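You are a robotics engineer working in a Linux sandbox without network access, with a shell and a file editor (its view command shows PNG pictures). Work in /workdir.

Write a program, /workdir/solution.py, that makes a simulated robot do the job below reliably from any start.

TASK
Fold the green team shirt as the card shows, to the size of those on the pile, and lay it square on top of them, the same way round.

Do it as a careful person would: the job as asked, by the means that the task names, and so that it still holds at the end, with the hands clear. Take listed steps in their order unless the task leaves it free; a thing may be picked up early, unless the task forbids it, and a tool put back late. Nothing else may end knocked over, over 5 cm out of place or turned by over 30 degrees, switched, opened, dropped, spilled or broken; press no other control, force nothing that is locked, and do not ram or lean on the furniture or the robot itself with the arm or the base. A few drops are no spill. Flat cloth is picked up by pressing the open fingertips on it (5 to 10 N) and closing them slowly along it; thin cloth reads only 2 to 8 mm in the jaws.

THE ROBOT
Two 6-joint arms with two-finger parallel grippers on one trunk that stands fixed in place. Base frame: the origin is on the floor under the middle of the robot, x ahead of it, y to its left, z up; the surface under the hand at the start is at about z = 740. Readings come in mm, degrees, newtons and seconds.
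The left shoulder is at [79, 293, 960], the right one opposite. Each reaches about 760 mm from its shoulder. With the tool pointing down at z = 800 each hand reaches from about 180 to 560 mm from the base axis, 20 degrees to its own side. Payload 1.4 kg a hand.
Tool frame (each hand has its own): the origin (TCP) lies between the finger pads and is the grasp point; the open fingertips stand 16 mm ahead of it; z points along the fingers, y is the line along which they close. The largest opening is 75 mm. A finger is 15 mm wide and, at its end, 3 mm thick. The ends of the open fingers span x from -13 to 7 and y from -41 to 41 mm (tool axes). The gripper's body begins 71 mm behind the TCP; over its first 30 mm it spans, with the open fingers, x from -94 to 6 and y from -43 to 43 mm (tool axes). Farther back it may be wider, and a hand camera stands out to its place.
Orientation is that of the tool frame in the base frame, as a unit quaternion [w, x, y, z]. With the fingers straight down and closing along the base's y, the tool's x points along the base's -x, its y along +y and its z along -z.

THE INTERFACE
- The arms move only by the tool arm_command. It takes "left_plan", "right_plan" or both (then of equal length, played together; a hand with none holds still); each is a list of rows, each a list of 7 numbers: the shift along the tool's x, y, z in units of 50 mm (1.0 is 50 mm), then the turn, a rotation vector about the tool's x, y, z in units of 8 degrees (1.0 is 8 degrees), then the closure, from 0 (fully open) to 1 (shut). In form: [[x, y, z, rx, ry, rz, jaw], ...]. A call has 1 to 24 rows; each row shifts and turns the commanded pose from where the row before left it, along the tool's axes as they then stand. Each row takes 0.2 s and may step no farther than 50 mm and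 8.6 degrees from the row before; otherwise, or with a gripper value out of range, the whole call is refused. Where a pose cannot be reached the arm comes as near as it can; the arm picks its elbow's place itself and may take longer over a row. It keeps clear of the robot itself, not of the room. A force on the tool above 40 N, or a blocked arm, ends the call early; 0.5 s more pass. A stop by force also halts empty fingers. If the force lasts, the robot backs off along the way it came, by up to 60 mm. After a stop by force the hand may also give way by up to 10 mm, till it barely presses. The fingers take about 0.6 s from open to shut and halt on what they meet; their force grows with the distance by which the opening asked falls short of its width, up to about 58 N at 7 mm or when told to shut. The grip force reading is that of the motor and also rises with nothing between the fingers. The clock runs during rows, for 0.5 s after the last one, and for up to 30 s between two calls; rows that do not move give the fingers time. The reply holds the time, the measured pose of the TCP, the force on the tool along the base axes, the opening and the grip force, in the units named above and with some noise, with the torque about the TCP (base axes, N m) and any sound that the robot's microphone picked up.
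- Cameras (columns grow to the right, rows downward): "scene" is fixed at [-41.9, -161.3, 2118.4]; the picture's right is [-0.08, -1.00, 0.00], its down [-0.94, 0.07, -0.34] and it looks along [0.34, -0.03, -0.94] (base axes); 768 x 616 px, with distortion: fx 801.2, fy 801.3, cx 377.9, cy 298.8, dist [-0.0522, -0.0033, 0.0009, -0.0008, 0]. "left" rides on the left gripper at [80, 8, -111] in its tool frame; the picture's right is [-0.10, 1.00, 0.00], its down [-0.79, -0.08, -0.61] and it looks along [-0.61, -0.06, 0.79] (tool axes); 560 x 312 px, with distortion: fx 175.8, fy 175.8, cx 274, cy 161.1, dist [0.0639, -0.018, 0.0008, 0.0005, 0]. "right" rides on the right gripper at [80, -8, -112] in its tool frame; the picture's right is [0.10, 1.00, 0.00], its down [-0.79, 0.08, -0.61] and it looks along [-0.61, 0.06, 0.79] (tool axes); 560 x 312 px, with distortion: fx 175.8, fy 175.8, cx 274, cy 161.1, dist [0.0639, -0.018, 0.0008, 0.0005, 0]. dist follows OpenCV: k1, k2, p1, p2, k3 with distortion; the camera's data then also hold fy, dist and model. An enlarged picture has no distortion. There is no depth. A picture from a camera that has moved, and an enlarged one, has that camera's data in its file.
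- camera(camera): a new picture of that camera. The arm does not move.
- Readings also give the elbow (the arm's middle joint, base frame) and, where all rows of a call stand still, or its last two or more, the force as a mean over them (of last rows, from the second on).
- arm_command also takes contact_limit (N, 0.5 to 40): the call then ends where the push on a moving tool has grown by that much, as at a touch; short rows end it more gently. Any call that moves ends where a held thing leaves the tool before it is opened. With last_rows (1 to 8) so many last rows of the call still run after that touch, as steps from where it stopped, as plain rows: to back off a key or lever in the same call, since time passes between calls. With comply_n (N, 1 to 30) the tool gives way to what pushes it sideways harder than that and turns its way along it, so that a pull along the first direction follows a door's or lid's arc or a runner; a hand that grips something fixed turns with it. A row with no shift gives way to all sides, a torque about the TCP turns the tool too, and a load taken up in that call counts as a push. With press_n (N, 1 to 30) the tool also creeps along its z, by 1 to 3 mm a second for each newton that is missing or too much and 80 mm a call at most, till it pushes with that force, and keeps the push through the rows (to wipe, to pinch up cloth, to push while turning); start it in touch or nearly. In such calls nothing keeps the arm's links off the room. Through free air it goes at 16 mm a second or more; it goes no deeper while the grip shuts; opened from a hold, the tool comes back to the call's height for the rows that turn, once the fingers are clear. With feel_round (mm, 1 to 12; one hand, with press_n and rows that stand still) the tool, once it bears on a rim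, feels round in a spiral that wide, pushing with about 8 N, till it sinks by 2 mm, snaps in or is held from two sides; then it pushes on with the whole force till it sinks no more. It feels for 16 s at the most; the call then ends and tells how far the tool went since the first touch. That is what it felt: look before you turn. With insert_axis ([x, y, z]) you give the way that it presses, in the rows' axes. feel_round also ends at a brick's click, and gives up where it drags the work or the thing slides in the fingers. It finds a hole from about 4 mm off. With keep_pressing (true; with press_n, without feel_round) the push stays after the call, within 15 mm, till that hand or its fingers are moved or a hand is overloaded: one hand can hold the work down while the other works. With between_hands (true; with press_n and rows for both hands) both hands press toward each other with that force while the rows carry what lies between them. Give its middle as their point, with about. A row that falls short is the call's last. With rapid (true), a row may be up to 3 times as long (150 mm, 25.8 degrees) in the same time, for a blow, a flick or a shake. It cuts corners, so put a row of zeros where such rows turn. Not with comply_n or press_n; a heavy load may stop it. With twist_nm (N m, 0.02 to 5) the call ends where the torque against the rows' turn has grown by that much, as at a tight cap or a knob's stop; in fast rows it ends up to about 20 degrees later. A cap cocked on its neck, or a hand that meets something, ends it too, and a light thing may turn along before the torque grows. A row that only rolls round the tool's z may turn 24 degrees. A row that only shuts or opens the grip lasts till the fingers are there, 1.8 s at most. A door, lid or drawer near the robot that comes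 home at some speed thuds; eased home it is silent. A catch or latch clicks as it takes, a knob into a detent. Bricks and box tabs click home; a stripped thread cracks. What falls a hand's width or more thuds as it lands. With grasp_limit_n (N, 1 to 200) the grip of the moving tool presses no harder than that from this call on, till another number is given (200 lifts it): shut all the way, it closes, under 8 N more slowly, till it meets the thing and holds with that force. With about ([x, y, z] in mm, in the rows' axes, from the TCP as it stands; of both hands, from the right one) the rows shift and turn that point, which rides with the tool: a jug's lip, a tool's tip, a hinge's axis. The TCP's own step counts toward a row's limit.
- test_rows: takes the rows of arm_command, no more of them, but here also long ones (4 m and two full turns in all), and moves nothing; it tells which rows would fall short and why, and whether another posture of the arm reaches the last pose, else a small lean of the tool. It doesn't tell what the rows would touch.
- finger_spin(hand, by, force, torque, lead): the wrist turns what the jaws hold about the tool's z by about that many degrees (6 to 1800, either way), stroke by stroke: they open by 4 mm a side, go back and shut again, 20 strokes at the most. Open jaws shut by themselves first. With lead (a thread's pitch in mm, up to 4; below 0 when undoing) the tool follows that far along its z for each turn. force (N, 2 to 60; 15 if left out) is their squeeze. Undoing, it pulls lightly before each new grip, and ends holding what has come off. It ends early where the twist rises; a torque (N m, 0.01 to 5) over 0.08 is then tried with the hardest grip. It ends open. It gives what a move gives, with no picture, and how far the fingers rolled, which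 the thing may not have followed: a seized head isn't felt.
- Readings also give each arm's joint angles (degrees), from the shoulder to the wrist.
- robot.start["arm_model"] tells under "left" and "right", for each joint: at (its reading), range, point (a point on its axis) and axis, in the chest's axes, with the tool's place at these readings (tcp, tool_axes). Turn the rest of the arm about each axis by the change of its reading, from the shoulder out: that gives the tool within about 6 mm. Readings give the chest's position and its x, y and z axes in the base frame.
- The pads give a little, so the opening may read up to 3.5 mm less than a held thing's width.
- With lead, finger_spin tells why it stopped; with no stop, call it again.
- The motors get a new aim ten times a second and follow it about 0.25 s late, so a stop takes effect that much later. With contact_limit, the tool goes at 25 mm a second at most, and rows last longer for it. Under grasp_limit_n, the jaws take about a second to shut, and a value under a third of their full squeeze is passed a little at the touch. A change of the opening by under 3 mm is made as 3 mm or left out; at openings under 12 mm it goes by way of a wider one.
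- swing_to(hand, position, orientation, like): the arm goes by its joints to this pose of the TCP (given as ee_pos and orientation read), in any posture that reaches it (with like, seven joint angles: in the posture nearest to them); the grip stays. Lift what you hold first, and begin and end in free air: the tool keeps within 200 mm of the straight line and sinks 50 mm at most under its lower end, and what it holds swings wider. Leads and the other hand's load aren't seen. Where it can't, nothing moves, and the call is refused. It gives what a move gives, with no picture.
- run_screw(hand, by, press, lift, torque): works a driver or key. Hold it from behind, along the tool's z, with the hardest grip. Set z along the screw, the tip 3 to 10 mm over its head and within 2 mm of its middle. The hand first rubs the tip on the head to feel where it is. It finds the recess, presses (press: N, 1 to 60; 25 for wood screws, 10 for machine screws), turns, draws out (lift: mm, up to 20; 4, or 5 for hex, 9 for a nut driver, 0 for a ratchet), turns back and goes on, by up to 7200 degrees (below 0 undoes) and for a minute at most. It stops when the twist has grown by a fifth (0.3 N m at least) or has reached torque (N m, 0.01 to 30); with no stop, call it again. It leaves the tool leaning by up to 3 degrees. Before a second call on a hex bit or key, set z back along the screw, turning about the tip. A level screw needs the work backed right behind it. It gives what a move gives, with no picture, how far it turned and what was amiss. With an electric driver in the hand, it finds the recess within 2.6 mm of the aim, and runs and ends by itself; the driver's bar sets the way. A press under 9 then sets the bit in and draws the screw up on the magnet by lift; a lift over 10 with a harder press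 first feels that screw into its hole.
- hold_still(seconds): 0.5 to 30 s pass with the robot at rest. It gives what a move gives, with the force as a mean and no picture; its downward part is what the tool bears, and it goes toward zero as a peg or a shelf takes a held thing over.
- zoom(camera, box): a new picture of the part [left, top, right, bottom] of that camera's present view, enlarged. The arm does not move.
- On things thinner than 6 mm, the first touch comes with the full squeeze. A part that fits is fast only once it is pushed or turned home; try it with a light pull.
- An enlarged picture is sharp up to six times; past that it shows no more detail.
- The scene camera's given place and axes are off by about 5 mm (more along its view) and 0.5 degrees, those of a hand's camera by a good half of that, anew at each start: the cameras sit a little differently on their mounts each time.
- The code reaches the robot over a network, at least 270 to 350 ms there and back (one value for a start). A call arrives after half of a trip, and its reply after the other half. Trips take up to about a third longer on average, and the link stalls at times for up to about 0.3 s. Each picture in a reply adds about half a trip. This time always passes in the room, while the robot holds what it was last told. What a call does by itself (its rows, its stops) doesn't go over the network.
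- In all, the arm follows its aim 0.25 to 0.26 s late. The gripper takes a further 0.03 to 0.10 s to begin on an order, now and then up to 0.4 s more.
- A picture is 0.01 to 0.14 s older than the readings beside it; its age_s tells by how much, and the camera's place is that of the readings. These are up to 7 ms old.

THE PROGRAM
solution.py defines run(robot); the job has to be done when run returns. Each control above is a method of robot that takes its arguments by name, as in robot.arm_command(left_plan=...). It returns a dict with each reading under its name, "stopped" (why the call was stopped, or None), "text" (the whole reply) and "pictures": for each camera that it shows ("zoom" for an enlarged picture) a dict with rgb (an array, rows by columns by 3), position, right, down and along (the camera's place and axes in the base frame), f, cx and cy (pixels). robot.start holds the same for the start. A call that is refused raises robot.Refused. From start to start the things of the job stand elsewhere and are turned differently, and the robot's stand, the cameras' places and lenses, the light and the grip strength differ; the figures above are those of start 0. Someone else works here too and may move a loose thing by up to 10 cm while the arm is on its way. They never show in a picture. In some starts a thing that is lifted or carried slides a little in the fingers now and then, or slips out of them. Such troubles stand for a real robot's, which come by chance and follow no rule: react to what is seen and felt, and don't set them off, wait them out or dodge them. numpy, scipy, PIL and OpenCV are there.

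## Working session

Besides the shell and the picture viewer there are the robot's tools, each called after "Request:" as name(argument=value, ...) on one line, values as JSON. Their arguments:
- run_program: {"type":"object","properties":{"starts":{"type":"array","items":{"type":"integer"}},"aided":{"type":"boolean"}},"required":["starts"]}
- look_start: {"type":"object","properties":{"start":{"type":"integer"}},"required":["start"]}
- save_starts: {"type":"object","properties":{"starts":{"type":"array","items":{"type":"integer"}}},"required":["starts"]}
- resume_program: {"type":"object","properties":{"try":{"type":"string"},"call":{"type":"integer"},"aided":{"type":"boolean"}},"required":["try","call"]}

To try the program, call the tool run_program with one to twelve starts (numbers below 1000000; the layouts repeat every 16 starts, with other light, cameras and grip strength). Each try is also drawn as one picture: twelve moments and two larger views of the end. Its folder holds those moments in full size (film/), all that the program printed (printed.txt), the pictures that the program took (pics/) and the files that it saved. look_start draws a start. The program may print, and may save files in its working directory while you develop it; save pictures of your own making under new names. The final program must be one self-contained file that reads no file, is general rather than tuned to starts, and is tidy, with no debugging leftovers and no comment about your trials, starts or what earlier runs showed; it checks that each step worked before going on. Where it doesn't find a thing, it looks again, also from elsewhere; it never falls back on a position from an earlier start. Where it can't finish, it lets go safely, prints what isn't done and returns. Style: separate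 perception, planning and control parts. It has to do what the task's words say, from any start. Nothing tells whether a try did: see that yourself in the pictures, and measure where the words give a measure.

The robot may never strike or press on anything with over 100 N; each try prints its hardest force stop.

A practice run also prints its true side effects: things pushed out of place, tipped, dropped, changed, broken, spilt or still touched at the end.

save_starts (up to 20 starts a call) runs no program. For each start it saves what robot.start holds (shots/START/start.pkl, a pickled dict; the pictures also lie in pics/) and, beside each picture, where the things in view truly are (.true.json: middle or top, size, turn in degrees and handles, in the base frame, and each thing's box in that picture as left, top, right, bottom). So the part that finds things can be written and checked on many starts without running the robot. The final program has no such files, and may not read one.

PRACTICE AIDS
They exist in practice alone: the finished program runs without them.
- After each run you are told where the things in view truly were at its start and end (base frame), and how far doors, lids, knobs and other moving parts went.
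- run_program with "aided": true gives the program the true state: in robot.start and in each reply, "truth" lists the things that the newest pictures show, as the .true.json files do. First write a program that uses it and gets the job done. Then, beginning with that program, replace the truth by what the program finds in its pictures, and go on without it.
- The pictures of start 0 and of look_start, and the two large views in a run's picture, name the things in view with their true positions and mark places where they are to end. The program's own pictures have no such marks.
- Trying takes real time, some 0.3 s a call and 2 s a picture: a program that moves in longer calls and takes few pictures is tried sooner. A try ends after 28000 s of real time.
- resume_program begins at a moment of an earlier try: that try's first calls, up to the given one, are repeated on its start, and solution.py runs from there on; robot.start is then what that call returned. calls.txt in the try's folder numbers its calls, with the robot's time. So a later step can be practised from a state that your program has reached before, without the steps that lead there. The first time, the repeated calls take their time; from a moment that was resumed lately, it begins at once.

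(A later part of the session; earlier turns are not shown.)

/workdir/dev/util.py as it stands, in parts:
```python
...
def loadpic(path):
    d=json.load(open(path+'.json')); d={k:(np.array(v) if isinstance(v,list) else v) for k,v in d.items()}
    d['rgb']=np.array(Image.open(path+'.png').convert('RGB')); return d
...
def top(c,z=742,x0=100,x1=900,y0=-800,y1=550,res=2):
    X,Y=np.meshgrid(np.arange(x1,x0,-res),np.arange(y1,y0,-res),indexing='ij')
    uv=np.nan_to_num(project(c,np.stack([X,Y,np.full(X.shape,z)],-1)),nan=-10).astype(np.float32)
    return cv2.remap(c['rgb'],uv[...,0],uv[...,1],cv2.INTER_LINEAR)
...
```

Request:
run_program(starts=[31,47,63,79,95,111,127,143,159,4,6,13], aided=true)

```text
start 31: the program ran to its end; ended at 45 s after 20 calls; force stops 0; side effects: none; picture: runs/005_start31/film.png
truly, at the start (base frame, mm): green team shirt middle [461.0, 25.0, 742.0], its own corners (two of the hem, then the upper outer ends) [[203.0, -160.0, 742.0], [199.0, 205.0, 743.0], [585.0, 301.0, 743.0], [591.0, -248.0, 743.0]], the middle of its top edge [685.0, 27.0, 742.0], 100% lying open; folded team shirt middle [361.0, -452.0, 792.0], turned -79.0 degrees; folded team shirt middle [367.0, -453.0, 771.0], turned -78.0 degrees; folded team shirt middle [372.0, -446.0, 750.0], turned -81.0 degrees
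truly, at the end (base frame, mm): green team shirt middle [467.0, 23.0, 747.0], its own corners (two of the hem, then the upper outer ends) [[212.0, -83.0, 747.0], [216.0, 128.0, 753.0], [591.0, -13.0, 758.0], [589.0, 44.0, 757.0]], the middle of its top edge [688.0, 26.0, 742.0], 58% lying open; folded team shirt middle [361.0, -452.0, 792.0], turned -79.0 degrees; folded team shirt middle [367.0, -453.0, 771.0], turned -78.0 degrees; folded team shirt middle [372.0, -446.0, 750.0], turned -81.0 degrees
left [[5,-176,2],[13,107,14],[390,-51,11],[390,-268,2],[485,7,2]] top 26
right [[10,-106,7],[16,105,13],[390,-39,18],[388,18,17],[487,-1,2]] top 26

start 47: the program ran to its end; ended at 47 s after 20 calls; force stops 0; side effects: none; picture: runs/005_start47/film.png
truly, at the start (base frame, mm): green team shirt middle [461.0, 25.0, 742.0], its own corners (two of the hem, then the upper outer ends) [[203.0, -160.0, 742.0], [199.0, 205.0, 743.0], [585.0, 301.0, 743.0], [591.0, -248.0, 743.0]], the middle of its top edge [685.0, 27.0, 742.0], 100% lying open; folded team shirt middle [361.0, -452.0, 792.0], turned -79.0 degrees; folded team shirt middle [367.0, -453.0, 771.0], turned -78.0 degrees; folded team shirt middle [372.0, -446.0, 750.0], turned -81.0 degrees
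truly, at the end (base frame, mm): green team shirt middle [480.0, 36.0, 747.0], its own corners (two of the hem, then the upper outer ends) [[229.0, -13.0, 747.0], [232.0, 96.0, 757.0], [625.0, 28.0, 754.0], [614.0, 94.0, 757.0]], the middle of its top edge [694.0, 51.0, 742.0], 51% lying open; folded team shirt middle [361.0, -452.0, 792.0], turned -79.0 degrees; folded team shirt middle [367.0, -453.0, 771.0], turned -78.0 degrees; folded team shirt middle [372.0, -446.0, 750.0], turned -81.0 degrees
left [[4,-173,2],[27,78,19],[418,-41,19],[389,-269,1],[487,4,2]] top 28
right [[28,-36,7],[32,73,17],[424,2,14],[414,68,17],[493,24,2]] top 28

start 63: the program ran to its end; ended at 50 s after 20 calls; force stops 0; side effects: none; picture: runs/005_start63/film.png
truly, at the start (base frame, mm): green team shirt middle [461.0, 25.0, 742.0], its own corners (two of the hem, then the upper outer ends) [[203.0, -160.0, 742.0], [199.0, 205.0, 743.0], [585.0, 301.0, 743.0], [591.0, -248.0, 743.0]], the middle of its top edge [685.0, 27.0, 742.0], 100% lying open; folded team shirt middle [361.0, -452.0, 792.0], turned -79.0 degrees; folded team shirt middle [367.0, -453.0, 771.0], turned -78.0 degrees; folded team shirt middle [372.0, -446.0, 750.0], turned -81.0 degrees
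truly, at the end (base frame, mm): green team shirt middle [492.0, 29.0, 748.0], its own corners (two of the hem, then the upper outer ends) [[252.0, -25.0, 756.0], [298.0, 177.0, 743.0], [657.0, -1.0, 755.0], [650.0, 68.0, 752.0]], the middle of its top edge [693.0, 34.0, 742.0], 48% lying open; folded team shirt middle [361.0, -452.0, 792.0], turned -79.0 degrees; folded team shirt middle [367.0, -453.0, 771.0], turned -78.0 degrees; folded team shirt middle [372.0, -446.0, 750.0], turned -81.0 degrees
left [[4,-168,2],[96,159,3],[448,-55,12],[389,-268,1],[488,1,2]] top 25
right [[51,-48,16],[98,154,3],[456,-28,15],[449,41,12],[492,7,2]] top 29

start 79: the program ran to its end; ended at 46 s after 20 calls; force stops 0; side effects: none; picture: runs/005_start79/film.png
truly, at the start (base frame, mm): green team shirt middle [461.0, 25.0, 742.0], its own corners (two of the hem, then the upper outer ends) [[203.0, -160.0, 742.0], [199.0, 205.0, 743.0], [585.0, 301.0, 743.0], [591.0, -248.0, 743.0]], the middle of its top edge [685.0, 27.0, 742.0], 100% lying open; folded team shirt middle [361.0, -452.0, 792.0], turned -79.0 degrees; folded team shirt middle [367.0, -453.0, 771.0], turned -78.0 degrees; folded team shirt middle [372.0, -446.0, 750.0], turned -81.0 degrees
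truly, at the end (base frame, mm): green team shirt middle [476.0, 22.0, 748.0], its own corners (two of the hem, then the upper outer ends) [[230.0, -41.0, 761.0], [232.0, 79.0, 762.0], [620.0, -15.0, 757.0], [619.0, 58.0, 762.0]], the middle of its top edge [688.0, 27.0, 742.0], 48% lying open; folded team shirt middle [361.0, -452.0, 792.0], turned -79.0 degrees; folded team shirt middle [367.0, -453.0, 771.0], turned -78.0 degrees
left [[4,-175,2],[29,60,23],[417,-57,17],[390,-268,1],[486,5,2]] top 31
right [[28,-64,21],[32,56,22],[419,-41,17],[418,32,22],[487,0,2]] top 29

start 95: the program ran to its end; ended at 47 s after 20 calls; force stops 0; side effects: none; picture: runs/005_start95/film.png
truly, at the start (base frame, mm): green team shirt middle [461.0, 25.0, 742.0], its own corners (two of the hem, then the upper outer ends) [[203.0, -160.0, 742.0], [199.0, 205.0, 743.0], [585.0, 301.0, 743.0], [591.0, -248.0, 743.0]], the middle of its top edge [685.0, 28.0, 742.0], 100% lying open; folded team shirt middle [361.0, -452.0, 792.0], turned -79.0 degrees; folded team shirt middle [368.0, -453.0, 771.0], turned -78.0 degrees; folded team shirt middle [372.0, -445.0, 750.0], turned -81.0 degrees
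truly, at the end (base frame, mm): green team shirt middle [489.0, 27.0, 748.0], its own corners (two of the hem, then the upper outer ends) [[249.0, -21.0, 758.0], [297.0, 172.0, 742.0], [654.0, -10.0, 760.0], [652.0, 56.0, 763.0]], the middle of its top edge [688.0, 35.0, 742.0], 47% lying open; folded team shirt middle [361.0, -452.0, 792.0], turned -79.0 degrees; folded team shirt middle [368.0, -453.0, 771.0], turned -78.0 degrees
left [[3,-176,2],[100,154,2],[450,-51,21],[388,-270,2],[485,3,2]] top 24
right [[48,-44,18],[98,148,2],[453,-38,20],[451,28,23],[487,7,2]] top 30

start 111: the program ran to its end; ended at 47 s after 20 calls; force stops 0; side effects: none; picture: runs/005_start111/film.png
truly, at the start (base frame, mm): green team shirt middle [461.0, 25.0, 742.0], its own corners (two of the hem, then the upper outer ends) [[203.0, -160.0, 742.0], [199.0, 205.0, 743.0], [585.0, 301.0, 743.0], [591.0, -248.0, 743.0]], the middle of its top edge [685.0, 27.0, 742.0], 100% lying open; folded team shirt middle [361.0, -452.0, 792.0], turned -79.0 degrees; folded team shirt middle [367.0, -453.0, 771.0], turned -78.0 degrees; folded team shirt middle [372.0, -446.0, 750.0], turned -81.0 degrees
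truly, at the end (base frame, mm): green team shirt middle [493.0, 24.0, 749.0], its own corners (two of the hem, then the upper outer ends) [[250.0, -72.0, 759.0], [295.0, 193.0, 743.0], [620.0, 14.0, 761.0], [628.0, 52.0, 770.0]], the middle of its top edge [686.0, 39.0, 742.0], 53% lying open; folded team shirt middle [361.0, -452.0, 792.0], turned -79.0 degrees; folded team shirt middle [367.0, -453.0, 771.0], turned -78.0 degrees; folded team shirt middle [372.0, -446.0, 750.0], turned -81.0 degrees
left [[3,-160,2],[106,190,2],[419,-42,28],[391,-266,2],[483,5,2]] top 40
right [[48,-95,19],[96,170,3],[419,-12,21],[427,26,30],[485,12,2]] top 41

start 127: the program ran to its end; ended at 47 s after 20 calls; force stops 0; side effects: none; picture: runs/005_start127/film.png
truly, at the start (base frame, mm): green team shirt middle [461.0, 25.0, 742.0], its own corners (two of the hem, then the upper outer ends) [[203.0, -160.0, 742.0], [199.0, 205.0, 743.0], [585.0, 301.0, 743.0], [591.0, -248.0, 743.0]], the middle of its top edge [685.0, 27.0, 742.0], 100% lying open; folded team shirt middle [361.0, -452.0, 792.0], turned -79.0 degrees; folded team shirt middle [367.0, -453.0, 771.0], turned -78.0 degrees; folded team shirt middle [372.0, -446.0, 750.0], turned -81.0 degrees
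truly, at the end (base frame, mm): green team shirt middle [483.0, 32.0, 747.0], its own corners (two of the hem, then the upper outer ends) [[239.0, -85.0, 753.0], [235.0, 91.0, 761.0], [613.0, 33.0, 759.0], [618.0, 75.0, 763.0]], the middle of its top edge [696.0, 44.0, 742.0], 53% lying open; folded team shirt middle [361.0, -452.0, 792.0], turned -79.0 degrees; folded team shirt middle [367.0, -453.0, 771.0], turned -78.0 degrees; folded team shirt middle [372.0, -446.0, 750.0], turned -81.0 degrees
left [[3,-171,2],[31,81,22],[408,-40,22],[390,-269,1],[486,-1,2]] top 29
right [[37,-108,13],[35,68,21],[412,7,19],[417,49,23],[495,17,2]] top 29

start 143: the program ran to its end; ended at 48 s after 20 calls; force stops 0; side effects: none; picture: runs/005_start143/film.png
truly, at the start (base frame, mm): green team shirt middle [461.0, 25.0, 742.0], its own corners (two of the hem, then the upper outer ends) [[203.0, -160.0, 742.0], [199.0, 205.0, 743.0], [585.0, 301.0, 743.0], [591.0, -248.0, 743.0]], the middle of its top edge [685.0, 27.0, 742.0], 100% lying open; folded team shirt middle [361.0, -452.0, 792.0], turned -79.0 degrees; folded team shirt middle [367.0, -453.0, 771.0], turned -78.0 degrees; folded team shirt middle [372.0, -446.0, 750.0], turned -81.0 degrees
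truly, at the end (base frame, mm): green team shirt middle [474.0, 26.0, 747.0], its own corners (two of the hem, then the upper outer ends) [[226.0, -33.0, 746.0], [271.0, 192.0, 744.0], [615.0, -20.0, 756.0], [624.0, 64.0, 762.0]], the middle of its top edge [685.0, 23.0, 742.0], 52% lying open; folded team shirt middle [361.0, -452.0, 792.0], turned -79.0 degrees; folded team shirt middle [367.0, -453.0, 771.0], turned -78.0 degrees
left [[3,-173,2],[71,170,3],[410,-53,18],[390,-269,2],[484,5,2]] top 24
right [[24,-56,6],[72,169,4],[414,-46,16],[423,38,22],[484,-4,2]] top 29

start 159: the program ran to its end; ended at 39 s after 20 calls; force stops 1, the hardest at 40 N; side effects: uniforme is still touched; picture: runs/005_start159/film.png
truly, at the start (base frame, mm): green team shirt middle [461.0, 25.0, 742.0], its own corners (two of the hem, then the upper outer ends) [[203.0, -160.0, 742.0], [199.0, 205.0, 743.0], [585.0, 301.0, 743.0], [591.0, -248.0, 743.0]], the middle of its top edge [685.0, 27.0, 742.0], 100% lying open; folded team shirt middle [361.0, -452.0, 792.0], turned -79.0 degrees; folded team shirt middle [367.0, -453.0, 771.0], turned -78.0 degrees; folded team shirt middle [372.0, -446.0, 750.0], turned -81.0 degrees
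truly, at the end (base frame, mm): green team shirt middle [481.0, 6.0, 746.0], its own corners (two of the hem, then the upper outer ends) [[216.0, -145.0, 742.0], [257.0, 196.0, 755.0], [611.0, 6.0, 759.0], [617.0, -154.0, 772.0]], the middle of its top edge [690.0, 29.0, 742.0], 78% lying open; folded team shirt middle [372.0, -446.0, 750.0], turned -81.0 degrees; folded team shirt middle [361.0, -452.0, 792.0], turned -79.0 degrees; folded team shirt middle [367.0, -453.0, 771.0], turned -78.0 degrees; folding card middle [740.0, -534.0, 873.0], turned -87.0 degrees
short/stop at call 6
left [[3,-157,2],[60,182,14],[410,-19,19],[390,-267,2],[487,2,2]] top 38
short/stop at call 16
short/stop at call 18
right [[13,-168,2],[58,173,15],[410,-20,19],[414,-180,32],[489,2,2]] top 38

start 4: the program ran to its end; ended at 162 s after 92 calls; force stops 0; side effects: none; picture: runs/005_start4/film.png
truly, at the start (base frame, mm): green team shirt middle [478.0, 63.0, 742.0], its own corners (two of the hem, then the upper outer ends) [[261.0, -169.0, 742.0], [186.0, 188.0, 743.0], [545.0, 358.0, 743.0], [659.0, -180.0, 743.0]], the middle of its top edge [697.0, 109.0, 742.0], 100% lying open; folded team shirt middle [355.0, -439.0, 792.0], turned -119.0 degrees; folded team shirt middle [354.0, -442.0, 771.0], turned -118.0 degrees; folded team shirt middle [362.0, -440.0, 750.0], turned -121.0 degrees
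truly, at the end (base frame, mm): green team shirt middle [478.0, 63.0, 742.0], its own corners (two of the hem, then the upper outer ends) [[261.0, -169.0, 742.0], [186.0, 188.0, 743.0], [545.0, 358.0, 743.0], [659.0, -180.0, 743.0]], the middle of its top edge [697.0, 109.0, 742.0], 100% lying open; folded team shirt middle [355.0, -439.0, 792.0], turned -119.0 degrees; folded team shirt middle [354.0, -442.0, 771.0], turned -118.0 degrees; folded team shirt middle [362.0, -440.0, 750.0], turned -121.0 degrees; folding card middle [707.0, -447.0, 873.0], turned -90.0 degrees

start 6: the program ran to its end; ended at 165 s after 92 calls; force stops 0; side effects: none; picture: runs/005_start6/film.png
truly, at the start (base frame, mm): green team shirt middle [483.0, 32.0, 742.0], its own corners (two of the hem, then the upper outer ends) [[206.0, -124.0, 742.0], [243.0, 239.0, 743.0], [637.0, 293.0, 743.0], [582.0, -254.0, 742.0]], the middle of its top edge [706.0, 10.0, 742.0], 100% lying open; folded team shirt middle [406.0, -473.0, 792.0], turned -91.0 degrees; folded team shirt middle [409.0, -480.0, 771.0], turned -90.0 degrees; folded team shirt middle [414.0, -476.0, 750.0], turned -93.0 degrees
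truly, at the end (base frame, mm): green team shirt middle [483.0, 32.0, 742.0], its own corners (two of the hem, then the upper outer ends) [[206.0, -124.0, 742.0], [243.0, 239.0, 743.0], [637.0, 293.0, 743.0], [582.0, -254.0, 742.0]], the middle of its top edge [706.0, 10.0, 742.0], 100% lying open; folded team shirt middle [406.0, -473.0, 792.0], turned -91.0 degrees; folded team shirt middle [409.0, -480.0, 771.0], turned -90.0 degrees; folded team shirt middle [414.0, -476.0, 750.0], turned -93.0 degrees; folding card middle [716.0, -563.0, 873.0], turned -88.0 degrees

start 13: the program ran to its end; ended at 171 s after 92 calls; force stops 0; side effects: none; picture: runs/005_start13/film.png
truly, at the start (base frame, mm): green team shirt middle [489.0, 52.0, 742.0], its own corners (two of the hem, then the upper outer ends) [[249.0, -156.0, 742.0], [212.0, 207.0, 743.0], [587.0, 338.0, 743.0], [643.0, -208.0, 743.0]], the middle of its top edge [712.0, 75.0, 742.0], 100% lying open; folded team shirt middle [319.0, -358.0, 792.0], turned -103.0 degrees; folded team shirt middle [320.0, -373.0, 771.0], turned -102.0 degrees; folded team shirt middle [327.0, -366.0, 750.0], turned -105.0 degrees; folding card middle [630.0, -499.0, 873.0], turned -89.0 degrees
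truly, at the end (base frame, mm): green team shirt middle [489.0, 52.0, 742.0], its own corners (two of the hem, then the upper outer ends) [[249.0, -156.0, 742.0], [212.0, 207.0, 743.0], [587.0, 338.0, 743.0], [643.0, -208.0, 743.0]], the middle of its top edge [712.0, 75.0, 742.0], 100% lying open; folded team shirt middle [319.0, -358.0, 792.0], turned -103.0 degrees; folded team shirt middle [320.0, -373.0, 771.0], turned -102.0 degrees; folded team shirt middle [327.0, -366.0, 750.0], turned -105.0 degrees; folding card middle [630.0, -499.0, 873.0], turned -89.0 degrees
```

```bash
cd /workdir; ls; ls dev runs; cat dev/lib0.py
```

```text
dev
pics
runs
shots
solution.py
start0
dev:
e1.py
e2.py
e3.py
fitcol.py
fitcol2.py
lib0.py
log.txt
mock.py
mont.py
probe_parse.py
util.py

runs:
002_start1
003_start15
003_start2
003_start3
004_start0
004_start1
004_start115
004_start131
004_start147
004_start163
004_start19
004_start35
004_start51
004_start67
004_start83
004_start99
005_start111
005_start127
005_start13
005_start143
005_start159
005_start31
005_start4
005_start47
005_start6
005_start63
005_start79
005_start95
import numpy as np, time, json, pickle, builtins
def print(*a):
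    with open('log.txt','a') as f: builtins.print(*a,file=f)
from scipy.spatial.transform import Rotation as Rot
TABLE=740.0
BASE={'left':np.array([60.,300.]),'right':np.array([60.,-300.])}
UP=np.array([0,0,1.])
def unit(v): v=np.asarray(v,float); return v/np.linalg.norm(v)
def quatR(q): return Rot.from_quat([q[1],q[2],q[3],q[0]]).as_matrix()
def toolR(yaw,lean=0.,roll=0.):
    """yaw 0: closing along base y. lean>0: fingers point away from the camera side. roll>0: fingers point to tool +y."""
    return (Rot.from_euler('z',yaw,degrees=True).as_matrix()@np.diag([-1.,1,-1])@Rot.from_euler('YX',[-lean,-roll],degrees=True).as_matrix())
def ik(hand,p,R):
    w5=p-44*R[:,0]-166.6*R[:,2]
    d=w5[:2]-BASE[hand]; a=np.arctan2(d[1],d[0])
    r=np.array([np.cos(a),np.sin(a),0]); t=np.array([-r[1],r[0],0])
    z=R[:,2]; pitch=np.arctan2(z@r,z[2])%(2*np.pi)
    link=np.sin(pitch)*r+np.cos(pitch)*UP
    q5=np.degrees(np.arcsin(np.clip(z@t,-1,1)))
    x0=np.cross(t,link); y0=np.cross(z,x0)
    q6=np.degrees(np.arctan2(R[:,0]@y0,R[:,0]@x0))
    w4=w5-74*link
    sh=np.array([*BASE[hand],960.])+20*r
    v=w4-sh; D=np.linalg.norm(v); Dc=np.clip(D,30,516.1)
    q2=np.arctan2(v@r,v[2])-np.arccos((264**2+Dc**2-252.2**2)/(2*264*Dc))
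    q3=np.pi-np.arccos((264**2+252.2**2-Dc**2)/(2*264*252.2))+np.radians(13.76)
    el=sh+264*(np.sin(q2)*r+np.cos(q2)*UP)
    q=np.degrees([a,q2,q3,pitch-q2-q3]).tolist()+[q5,q6]
    return np.array(q),D,np.array([sh,el,w4,w5])
def slack(hand,p,R):
    q,D,_=ik(hand,p,R)
    return min((516-D)/2,88-abs(q[3]),88-abs(q[4]),118-abs(q[5]),175-q[2],118-q[1])
def tip_offset(R,jaw_mm=0):
    return 16*R[:,2]+(-3+10*np.clip(-R[2,0]*6,-1,1))*R[:,0]
def slerp(A,B,s): return A@Rot.from_rotvec(s*Rot.from_matrix(A.T@B).as_rotvec()).as_matrix()
class Arms:
    def __init__(s,robot,state=None):
        s.robot=robot; s.r=robot.start
        s.cmd=state or {h:(np.array(s.r[h+'_ee_pos']),quatR(s.r[h+'_orientation']),0.) for h in BASE}
        s.n=0; s.t0=time.time()
    def play(s,paths,**kw):
        n=max(len(v) for v in paths.values())
        paths={h:list(v)+[v[-1]]*(n-len(v)) for h,v in paths.items()}
        rows={h:[] for h in paths}; prev={h:s.cmd[h] for h in paths}
        for i in range(n):
            k=1
            for h in paths:
                p,R,j=paths[h][i]; p0,R0,j0=prev[h]
                k=max(k,int(np.ceil(np.linalg.norm(p-p0)/48)),int(np.ceil(np.degrees(Rot.from_matrix(R0.T@R).magnitude())/8.3)))
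            for h in paths:
                p,R,j=paths[h][i]; p0,R0,j0=prev[h]; pa,Ra=p0,R0
                for m in range(1,k+1):
                    pb=p0+(p-p0)*m/k; Rb=slerp(R0,R,m/k)
                    rows[h].append([*(Ra.T@(pb-pa)/50),*(np.degrees(Rot.from_matrix(Ra.T@Rb).as_rotvec())/8),float(np.clip(j0+(j-j0)*m/k,0,1))])
                    pa,Ra=pb,Rb
                prev[h]=(p,R,j)
        bad=False; n=len(next(iter(rows.values()))); calls=-(-n//24); size=-(-n//calls)
        for i in range(0,n,size):
            s.r=s.robot.arm_command(**{h+'_plan':[[float(x) for x in r] for r in rows[h][i:i+size]] for h in rows},**kw)
            s.n+=1
            if s.r['stopped'] or 'short' in s.r['text']: print('   STOP',s.r['stopped'],[l for l in s.r['text'].split('\n') if 'short' in l]); bad=True
        s.cmd.update(prev)
        s.log(paths.keys())
        if bad:
            builtins.print('short/stop at call',s.n)
            for h in paths: s.cmd[h]=(np.array(s.r[h+'_ee_pos']),quatR(s.r[h+'_orientation']),s.cmd[h][2])
    def log(s,hands):
        for h in hands:
            p,R,j=s.cmd[h]; r=s.r
            print(f"  c{s.n} t={r['time']} rt={time.time()-s.t0:.0f} {h} cmd={np.round(p,0)} err={np.round(r[h+'_ee_pos']-p,1)} rot={np.round(np.degrees(Rot.from_matrix(quatR(r[h+'_orientation'])@R.T).as_rotvec()),1)} F={r[h+'_ft_force']} op={r[h+'_opening']} g={r[h+'_finger_force']}")
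    def pic(s,*cams):
        for c in cams:
            r=s.robot.camera(camera=c); s.n+=1
        s.truth=r.get('truth')
        if s.truth:
            t=s.truth[0]; print(f'  c{s.n} pic',cams,t['own_corners'],t['neck'],t['top_z'])
        return r
    def mark(s,name):
        print('MARK',name,s.n,json.dumps({h:[np.round(v[0],2).tolist(),np.round(Rot.from_matrix(v[1]).as_rotvec(),5).tolist(),v[2]] for h,v in s.cmd.items()}))
def at(tip,R,j): return (np.asarray(tip,float)-tip_offset(R),R,j)
def line(a,b,n):
    return [(a[0]+(b[0]-a[0])*i/n,slerp(a[1],b[1],i/n),a[2]+(b[2]-a[2])*i/n) for i in range(1,n+1)]
def jaw(mm): return 1-mm/75
BODY=np.array([[-94,43,-71],[-94,-43,-71],[6,43,-71],[6,-43,-71],[95,22,-100],[95,-22,-100],[70,20,-92],[70,-20,-92]],float)
def clearance(p,R): return (BODY@R.T+p)[:,2].min()
def choose(hand,tip,yaw0,roll0=0.,rolls=(0,),yaws=range(-45,46,5),floor=TABLE,lean0=0.,need=8):
    best=None
    for dy in yaws:
        for lean in range(-35,51,5):
            for roll in rolls:
                R=toolR(yaw0+dy,lean,roll); p=np.asarray(tip,float)-tip_offset(R)
                c=(dy/15)**2+((lean-lean0)/25)**2+((roll-roll0)/20)**2
                if best and c>best[0]: continue
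                c+=max(0,need-slack(hand,p,R))*5+max(0,floor+10-clearance(p,R))*5+max(0,-platform(p,R))*5
                if best is None or c<best[0]: best=(c,(yaw0+dy,lean,roll))
    return best[1],best[0]
class Frame:
    def __init__(s,t):
        o=np.array(t['own_corners'])[:,:2]; s.o=(o[0]+o[1])/2; s.a=unit(np.array(t['neck'][:2])-s.o); s.b=np.array([-s.a[1],s.a[0]])
        s.yaw=np.degrees(np.arctan2(s.a[1],s.a[0]))
    def P(s,u,v,z=0.): return np.array([*(s.o+u*s.a+v*s.b),TABLE+z])
import os,re
def variant():
    m=re.search(r'start(\d+)',os.getcwd()); return int(m.group(1)) if m else int(os.environ.get('START',0))
def rows_from(p,R,poses):
    out=[]
    for pb,Rb in poses:
        out.append([float(x) for x in (*(R.T@(pb-p)/50),*(np.degrees(Rot.from_matrix(R.T@Rb).as_rotvec())/8),0.5)]); p,R=pb,Rb
    return out
def goto(A,targets,n=None):
    P={}
    for h,t in targets.items():
        P[h]=line(A.cmd[h],t,n or 8)
    A.play(P)
def choose2(h,tip,yaw0,**k):
    o,c=choose(h,tip,yaw0,**k); return toolR(*o)

SPH=np.array([[82,0,-113,30],[-85,35,-85,20],[-85,-35,-85,20],[0,40,-80,22],[0,-40,-80,22],[-44,65,-95,20],[-44,-65,-95,20],[0,25,5,20],[0,-25,5,20],[-44,0,-150,50]],float)
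def platform(p,R):
    C=SPH[:,:3]@R.T+p; d=np.stack([C[:,0]-168,np.maximum(788-C[:,2],C[:,2]-862)],1)
    return (np.linalg.norm(np.maximum(d,0),axis=1)+np.minimum(d.max(1),0)-SPH[:,3]).min()
def travel(h,a,b,n):
    out=[]
    for p,R,j in line(a,b,n):
        for k in range(40):
            q=ik(h,p,R)[0]
            if q[3]<84 and ik(h,p,R)[1]<510: break
            az=np.radians(q[0]); R=Rot.from_rotvec(-np.radians(1.5)*np.array([-np.sin(az),np.cos(az),0])).as_matrix()@R
        out.append((p,R,j))
    return out
def goto(A,targets,n=8): A.play({h:travel(h,A.cmd[h],t,n) for h,t in targets.items()})
def local(F,t):
    f=lambda p:[int(round((np.array(p[:2])-F.o)@F.a)),int(round((np.array(p[:2])-F.o)@F.b)),int(p[2]-740)]
    return str([f(p) for p in t['own_corners']+[t['neck']]]).replace(' ','')+' top %d'%(t['top_z']-740)
```

```bash
cd /workdir; cat dev/e3.py; cat dev/util.py; cat dev/mock.py; cat dev/mont.py
```

```text
def sleeve(A,F,h,side,a=35,g=30,op=50,du=25,bulge=0,hk=0.4,over=5,z1=18,press=12,sweep=35):
    u,v=np.array([383,277])+a*np.array([-.84,-.54])-g*np.array([-.54,.84])
    u1,v1=u+du,216-v-over
    o0,c0=choose(h,F.P(u,side*(v+op/2),0),F.yaw+side*25)
    o1,c1=choose(h,F.P(u1,side*(v1-sweep-10),z1),2*F.yaw-o0[0],roll0=side*25,rolls=range(-60,61,10),need=5)
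    R0,R1=toolR(*o0),toolR(*o1); print(h,np.round(o0),round(c0,1),np.round(o1),round(c1,1))
    out=side*R0[:,1]
    def pin(z,o): return at(F.P(u,side*v,z)+out*o/2,R0,jaw(o))
    hi=pin(70,op); A.play({h:travel(h,A.cmd[h],hi,8)+line(hi,pin(15,op),3)}); A.pic(h)
    A.play({h:line(pin(15,op),pin(-press,op),3)+[pin(-press,op)]*2+line(pin(-press,op),pin(-press,0),7)+[pin(-press,0)]*2}); A.pic(h)
    p0=F.P(u,side*v,8); b=F.P(u1,side*v1,z1); d=np.linalg.norm(p0-b)/2
    def arc(s):
        al=np.pi*s; return at(p0+(b-p0)*(1-np.cos(al))/2+(UP*hk*d+np.array([*F.a,0])*bulge)*np.sin(al),slerp(R0,R1,s),1.)
    N=20
    A.play({h:[arc(i/N) for i in range(N+1)]}); A.pic(h); print('held',local(F,A.truth[0]))
    e=arc(1); fw=np.array([*(-side*F.b),0]); lead=-side*R1[:,1]
    o=(e[0]+lead*15+UP*max(0,-lead[2]*30),R1,jaw(30)); w=(o[0]+fw*sweep,R1,o[2]); P=line(e,o,3)+[o]+line(o,w,4)
    up=(w[0]+[-20,0,50],R1,w[2]); ins=at(F.P(200,side*60,190),toolR(F.yaw,8),0.)
    A.play({h:P+travel(h,w,up,3)+travel(h,up,ins,6)}); A.pic(h,'scene'); builtins.print(h,local(F,A.truth[0]))
PARK={'left':(np.array([300,480,980.]),toolR(20,10),0.),'right':(np.array([300,-480,980.]),toolR(-20,10),0.)}
def calib(A,F,k):
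    rng=np.random.default_rng(k); rec=[]
    for h,sg in (('left',1),('right',-1)):
        n=0
        while n<22:
            tip=F.P(rng.uniform(20,380),sg*rng.uniform(-60,200),rng.uniform(90,240))
            R=toolR(rng.uniform(-30,30) if n%3 else -sg*rng.uniform(50,100),rng.uniform(-20,35),rng.uniform(-20,20)); t=at(tip,R,0.)
            if slack(h,*t[:2])<8 or platform(*t[:2])<20 or tip[0]<260 or (h=='right' and tip[0]>480 and tip[1]<-120): continue
            goto(A,{h:t},6); r=A.pic(h); n+=1
            rec.append((h,{kk:v for kk,v in A.r.items() if kk.startswith(h)},r['pictures'][h]))
        goto(A,{h:PARK[h]})
    r=A.pic('scene'); pickle.dump((rec,r['pictures']['scene'],A.robot.start['truth']),open('calib.pkl','wb'))
def run(robot):
    k=variant(); A=Arms(robot); F=Frame(robot.start['truth'][0])
    goto(A,PARK)
    if k%16!=15: return calib(A,F,k)
    V={1:dict(a=25,g=35,op=55,du=0),2:dict(a=25,g=35,op=55,du=25),3:dict(a=25,g=35,op=55,du=50),4:dict(a=50,g=25,op=45,du=25),5:dict(a=50,g=25,op=45,du=50),
       6:dict(bulge=40),7:dict(hk=.22),8:dict(hk=.6),9:dict(du=10,bulge=60,hk=.5)}[k//16]
    for h,side in (('left',1),('right',-1)):
        sleeve(A,F,h,side,**V)
        if side==1: goto(A,{h:PARK[h]})
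    A.mark('end')
import numpy as np, cv2, json, pickle
from PIL import Image
def loadpic(path):
    d=json.load(open(path+'.json')); d={k:(np.array(v) if isinstance(v,list) else v) for k,v in d.items()}
    d['rgb']=np.array(Image.open(path+'.png').convert('RGB')); return d
def project(c,P):
    P=np.asarray(P,float)-c['position']
    x=P@c['right'];y=P@c['down'];z=P@c['along']
    z=np.where(z>1,z,np.nan)
    x=x/z;y=y/z
    k1,k2,p1,p2,k3=c.get('dist',np.zeros(5))
    r2=x*x+y*y; g=1+k1*r2+k2*r2*r2+k3*r2**3
    g=np.where(r2<3.6,g,np.nan)
    u=x*g+2*p1*x*y+p2*(r2+2*x*x); v=y*g+p1*(r2+2*y*y)+2*p2*x*y
    return np.stack([u*c['f']+c['cx'],v*c.get('fy',c['f'])+c['cy']],-1)
def top(c,z=742,x0=100,x1=900,y0=-800,y1=550,res=2):
    X,Y=np.meshgrid(np.arange(x1,x0,-res),np.arange(y1,y0,-res),indexing='ij')
    uv=np.nan_to_num(project(c,np.stack([X,Y,np.full(X.shape,z)],-1)),nan=-10).astype(np.float32)
    return cv2.remap(c['rgb'],uv[...,0],uv[...,1],cv2.INTER_LINEAR)
def truth(s): return json.load(open(f'/workdir/shots/{s}/pics/000_scene.true.json'))['things']
import sys,pickle,json,runpy,numpy as np
class M:
    def __init__(s,k):
        s.start=pickle.load(open(f'/workdir/shots/{k}/start.pkl','rb')); s.start['truth']=json.load(open(f'/workdir/shots/{k}/pics/000_scene.true.json'))['things']; s.rows=0
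    def arm_command(s,**k):
        for h in ('left_plan','right_plan'):
            if h in k:
                assert 1<=len(k[h])<=24
                for r in k[h]: assert np.linalg.norm(r[:3])<=1 and np.linalg.norm(r[3:6])<=1.07 and 0<=r[6]<=1
        return s.start
    def camera(s,**k): return s.start
    def zoom(s,**k): return s.start
for k in sys.argv[1:]:
    print('start',k); runpy.run_path('/workdir/solution.py')['run'](M(k))
import sys,glob
from PIL import Image,ImageDraw
def mont(files,out='/tmp/a.png',cols=3,W=600):
    ims=[]
    for f in files:
        im=Image.open(f).convert('RGB'); im=im.resize((W,int(im.height*W/im.width)),Image.LANCZOS); ImageDraw.Draw(im).text((4,4),'/'.join(f.split('/')[-3::2]),fill=(255,255,0)); ims.append(im)
    rows=[ims[i:i+cols] for i in range(0,len(ims),cols)]
    M=Image.new('RGB',(W*cols,sum(max(i.height for i in r) for r in rows))); y=0
    for r in rows:
        for k,i in enumerate(r): M.paste(i,(k*W,y))
        y+=max(i.height for i in r)
    M.save(out)
if __name__=='__main__':
    mont(sys.argv[3:],cols=int(sys.argv[1]),W=int(sys.argv[2]))
```

```bash
cd /workdir; ls runs/005_start47 runs/005_start47/pics runs/005_start47/film; python3 dev/mont.py 3 620 $(for k in 31 47 79 127 63 143; do ls runs/005_start$k/pics/*scene.png | tail -1; done)
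```

```text
runs/005_start47:
calls.txt
film
film.png
log.txt
pics
printed.txt
solution.py

runs/005_start47/film:
00_0s.png
01_6s.png
02_16s.png
03_16s.png
04_21s.png
05_21s.png
06_30s.png
07_40s.png
08_46s.png
09_46s.png
10_47s.png
11_47s.png

runs/005_start47/pics:
000_left.json
000_left.png
000_right.json
000_right.png
000_scene.json
000_scene.png
004_left.json
004_left.png
006_left.json
006_left.png
009_left.json
009_left.png
011_left.json
011_left.png
013_scene.json
013_scene.png
017_right.json
017_right.png
019_right.json
019_right.png
022_right.json
022_right.png
025_right.json
025_right.png
026_scene.json
026_scene.png
```

View /tmp/a.png

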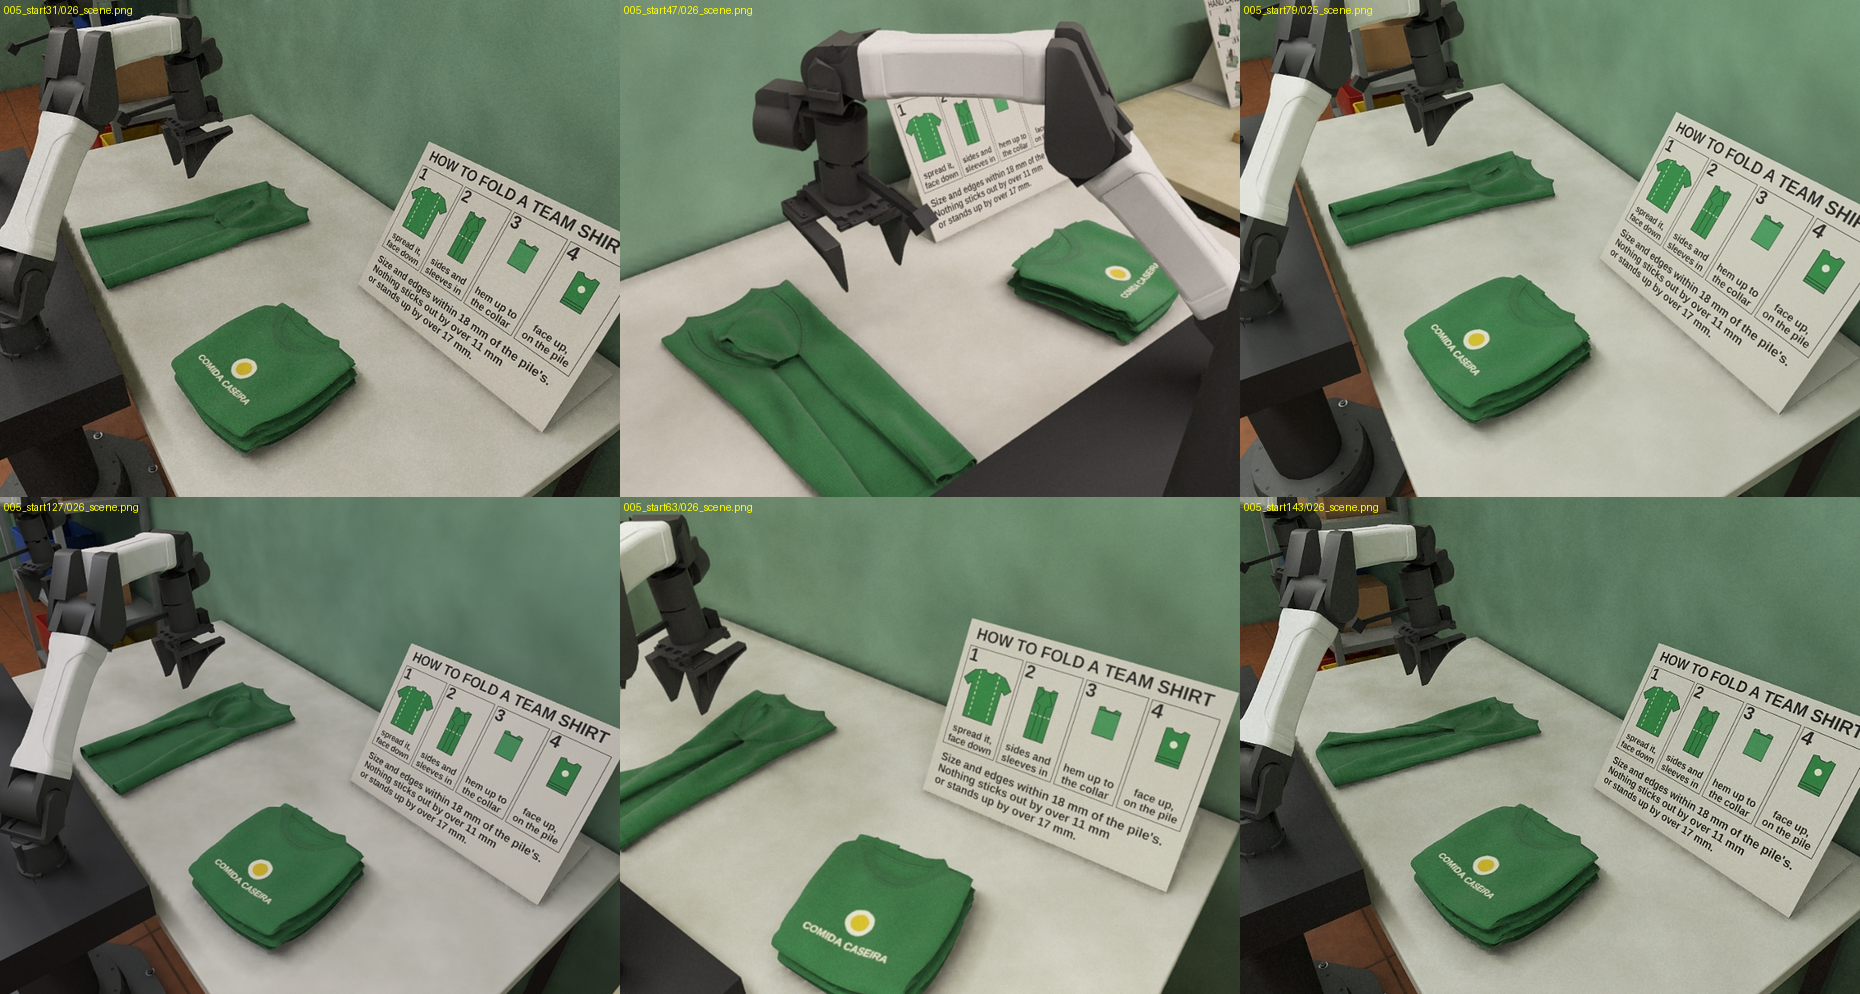

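```bash
cd /workdir; cat > dev/tv.py <<'E'
import sys,glob,numpy as np,cv2
sys.path.insert(0,'/workdir/dev')
from util import *
from PIL import Image,ImageDraw
def tv(f,z=750,x0=130,x1=800,y0=-300,y1=400,res=1.5):
    c=loadpic(f[:-4]); im=top(c,z,x0,x1,y0,y1,res).copy()
    for x in range(200,x1,100): im[int((x1-x)/res),::4]=255,0,0
    for y in range(y0//100*100+100,y1,100): im[::4,int((y1-y)/res)]=255,0,0
    im=Image.fromarray(im); ImageDraw.Draw(im).text((4,4),'/'.join(f.split('/')[-3::2]),fill=(255,255,0)); return im
if __name__=='__main__':
    cols=int(sys.argv[1]); kw=eval('dict(%s)'%sys.argv[2]); ims=[tv(f,**kw) for f in sys.argv[3:]]; W,H=ims[0].size
    M=Image.new('RGB',(W*cols,H*(-(-len(ims)//cols))))
    for k,i in enumerate(ims): M.paste(i,(k%cols*W,k//cols*H))
    M.save('/tmp/a.png')
E
python3 dev/tv.py 4 'y0=-250,y1=250,res=1.1' $(for k in 31 47 79 127 ; do ls runs/005_start$k/pics/*scene.png | tail -1; done); cat runs/005_start79/log.txt | cut -c1-220
```

```text
  c1 t=3.9 rt=5 left cmd=[300. 480. 980.] err=[-1.2 -1.7 -0.7] rot=[-0.1  0.2  0.3] F=[-4.7, -4.9, -4.4] op=75.0 g=0.0
  c1 t=3.9 rt=5 right cmd=[ 300. -480.  980.] err=[-1.9 -0.4  0.2] rot=[-0.3  0.2  0.1] F=[-2.7, 1.8, -1.1] op=75.0 g=0.1
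left [26.  5.  0.] 0.0 [-34.  35.  20.] 2.5
  c2 t=7.1 rt=9 left cmd=[544. 275. 771.] err=[ 2.3 -1.4  5.3] rot=[-0.4 -0.1  0. ] F=[-9.3, 0.5, 1.9] op=44.8 g=0.0
  c3 pic ('left',) [[203.0, -160.0, 742.0], [199.0, 205.0, 743.0], [585.0, 301.0, 743.0], [591.0, -248.0, 743.0]] [685.0, 27.0, 742.0] 747.0
  c4 t=11.2 rt=112 left cmd=[554. 255. 744.] err=[ 2.5  1.8 14. ] rot=[-0.2 -0.7  0. ] F=[-3.8, 0.1, 4.2] op=2.8 g=54.2
  c5 pic ('left',) [[207.0, -158.0, 742.0], [198.0, 206.0, 742.0], [579.0, 290.0, 748.0], [594.0, -241.0, 742.0]] [684.0, 36.0, 742.0] 756.0
  c6 t=16.6 rt=276 left cmd=[575.   5. 774.] err=[ 2.1  1.9 -1.4] rot=[-0.3  0.3  0.7] F=[3.8, -3.0, 0.2] op=2.8 g=54.0
  c7 pic ('left',) [[207.0, -152.0, 742.0], [230.0, 81.0, 764.0], [610.0, 20.0, 780.0], [593.0, -242.0, 741.0]] [687.0, 32.0, 742.0] 785.0
held [[4,-175,2],[30,58,24],[409,-6,40],[390,-268,1],[486,5,2]] top 45
  c8 t=21.2 rt=370 left cmd=[404.  84. 947.] err=[ 5.3 -1.2 -1.4] rot=[ 0.1 -0.3  0. ] F=[4.2, -1.7, 0.9] op=75.0 g=0.1
  c10 pic ('left', 'scene') [[207.0, -152.0, 742.0], [229.0, 83.0, 763.0], [619.0, -31.0, 757.0], [593.0, -242.0, 741.0]] [687.0, 32.0, 742.0] 771.0
  c11 t=26.2 rt=380 left cmd=[300. 480. 980.] err=[-1.8 -3.4 -1.2] rot=[ 0.4 -0.1  0.2] F=[-3.7, -4.0, -2.8] op=75.0 g=0.1
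right [-24.  10.   0.] 0.2 [ 36.  45. -20.] 3.7
  c12 t=31.1 rt=385 right cmd=[ 552. -225.  772.] err=[1.2 1.4 4.1] rot=[ 0.4 -0.1  0.3] F=[5.4, 0.4, 1.0] op=45.0 g=0.1
  c13 pic ('right',) [[207.0, -152.0, 742.0], [229.0, 83.0, 763.0], [619.0, -31.0, 757.0], [593.0, -242.0, 741.0]] [687.0, 32.0, 742.0] 771.0
  c14 t=35.1 rt=458 right cmd=[ 561. -205.  745.] err=[ 3.6 -2.6 14.9] rot=[-0.  -1.1  0.5] F=[-4.4, -1.8, 4.2] op=2.2 g=53.6
  c15 pic ('right',) [[206.0, -153.0, 742.0], [230.0, 84.0, 763.0], [617.0, -35.0, 756.0], [588.0, -234.0, 756.0]] [686.0, 26.0, 742.0] 770.0
  c16 t=40.6 rt=606 right cmd=[573.  45. 774.] err=[ 4.9 -0.3  3.1] rot=[ 0.4 -0.6 -0.6] F=[6.1, 5.7, -0.2] op=2.2 g=54.3
  c17 pic ('right',) [[230.0, -37.0, 760.0], [232.0, 78.0, 762.0], [621.0, -12.0, 756.0], [614.0, 44.0, 780.0]] [688.0, 27.0, 742.0] 780.0
held [[28,-60,20],[32,55,22],[420,-38,16],[413,18,40],[487,0,2]] top 40
  c18 t=45.3 rt=734 right cmd=[405. -36. 947.] err=[-1.   0.8 -2.1] rot=[-0.3  0.1  0.4] F=[-7.8, -4.3, -3.0] op=75.0 g=0.1
  c20 pic ('right', 'scene') [[230.0, -41.0, 761.0], [232.0, 79.0, 762.0], [620.0, -15.0, 757.0], [619.0, 58.0, 762.0]] [688.0, 27.0, 742.0] 769.0
MARK end 20 {"left": [[300.0, 480.0, 980.0], [-0.51563, 2.92426, 0.04511], 0.0], "right": [[404.62, -35.61, 946.59], [-0.01395, 3.00194, 0.00098], 0.0]}
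```

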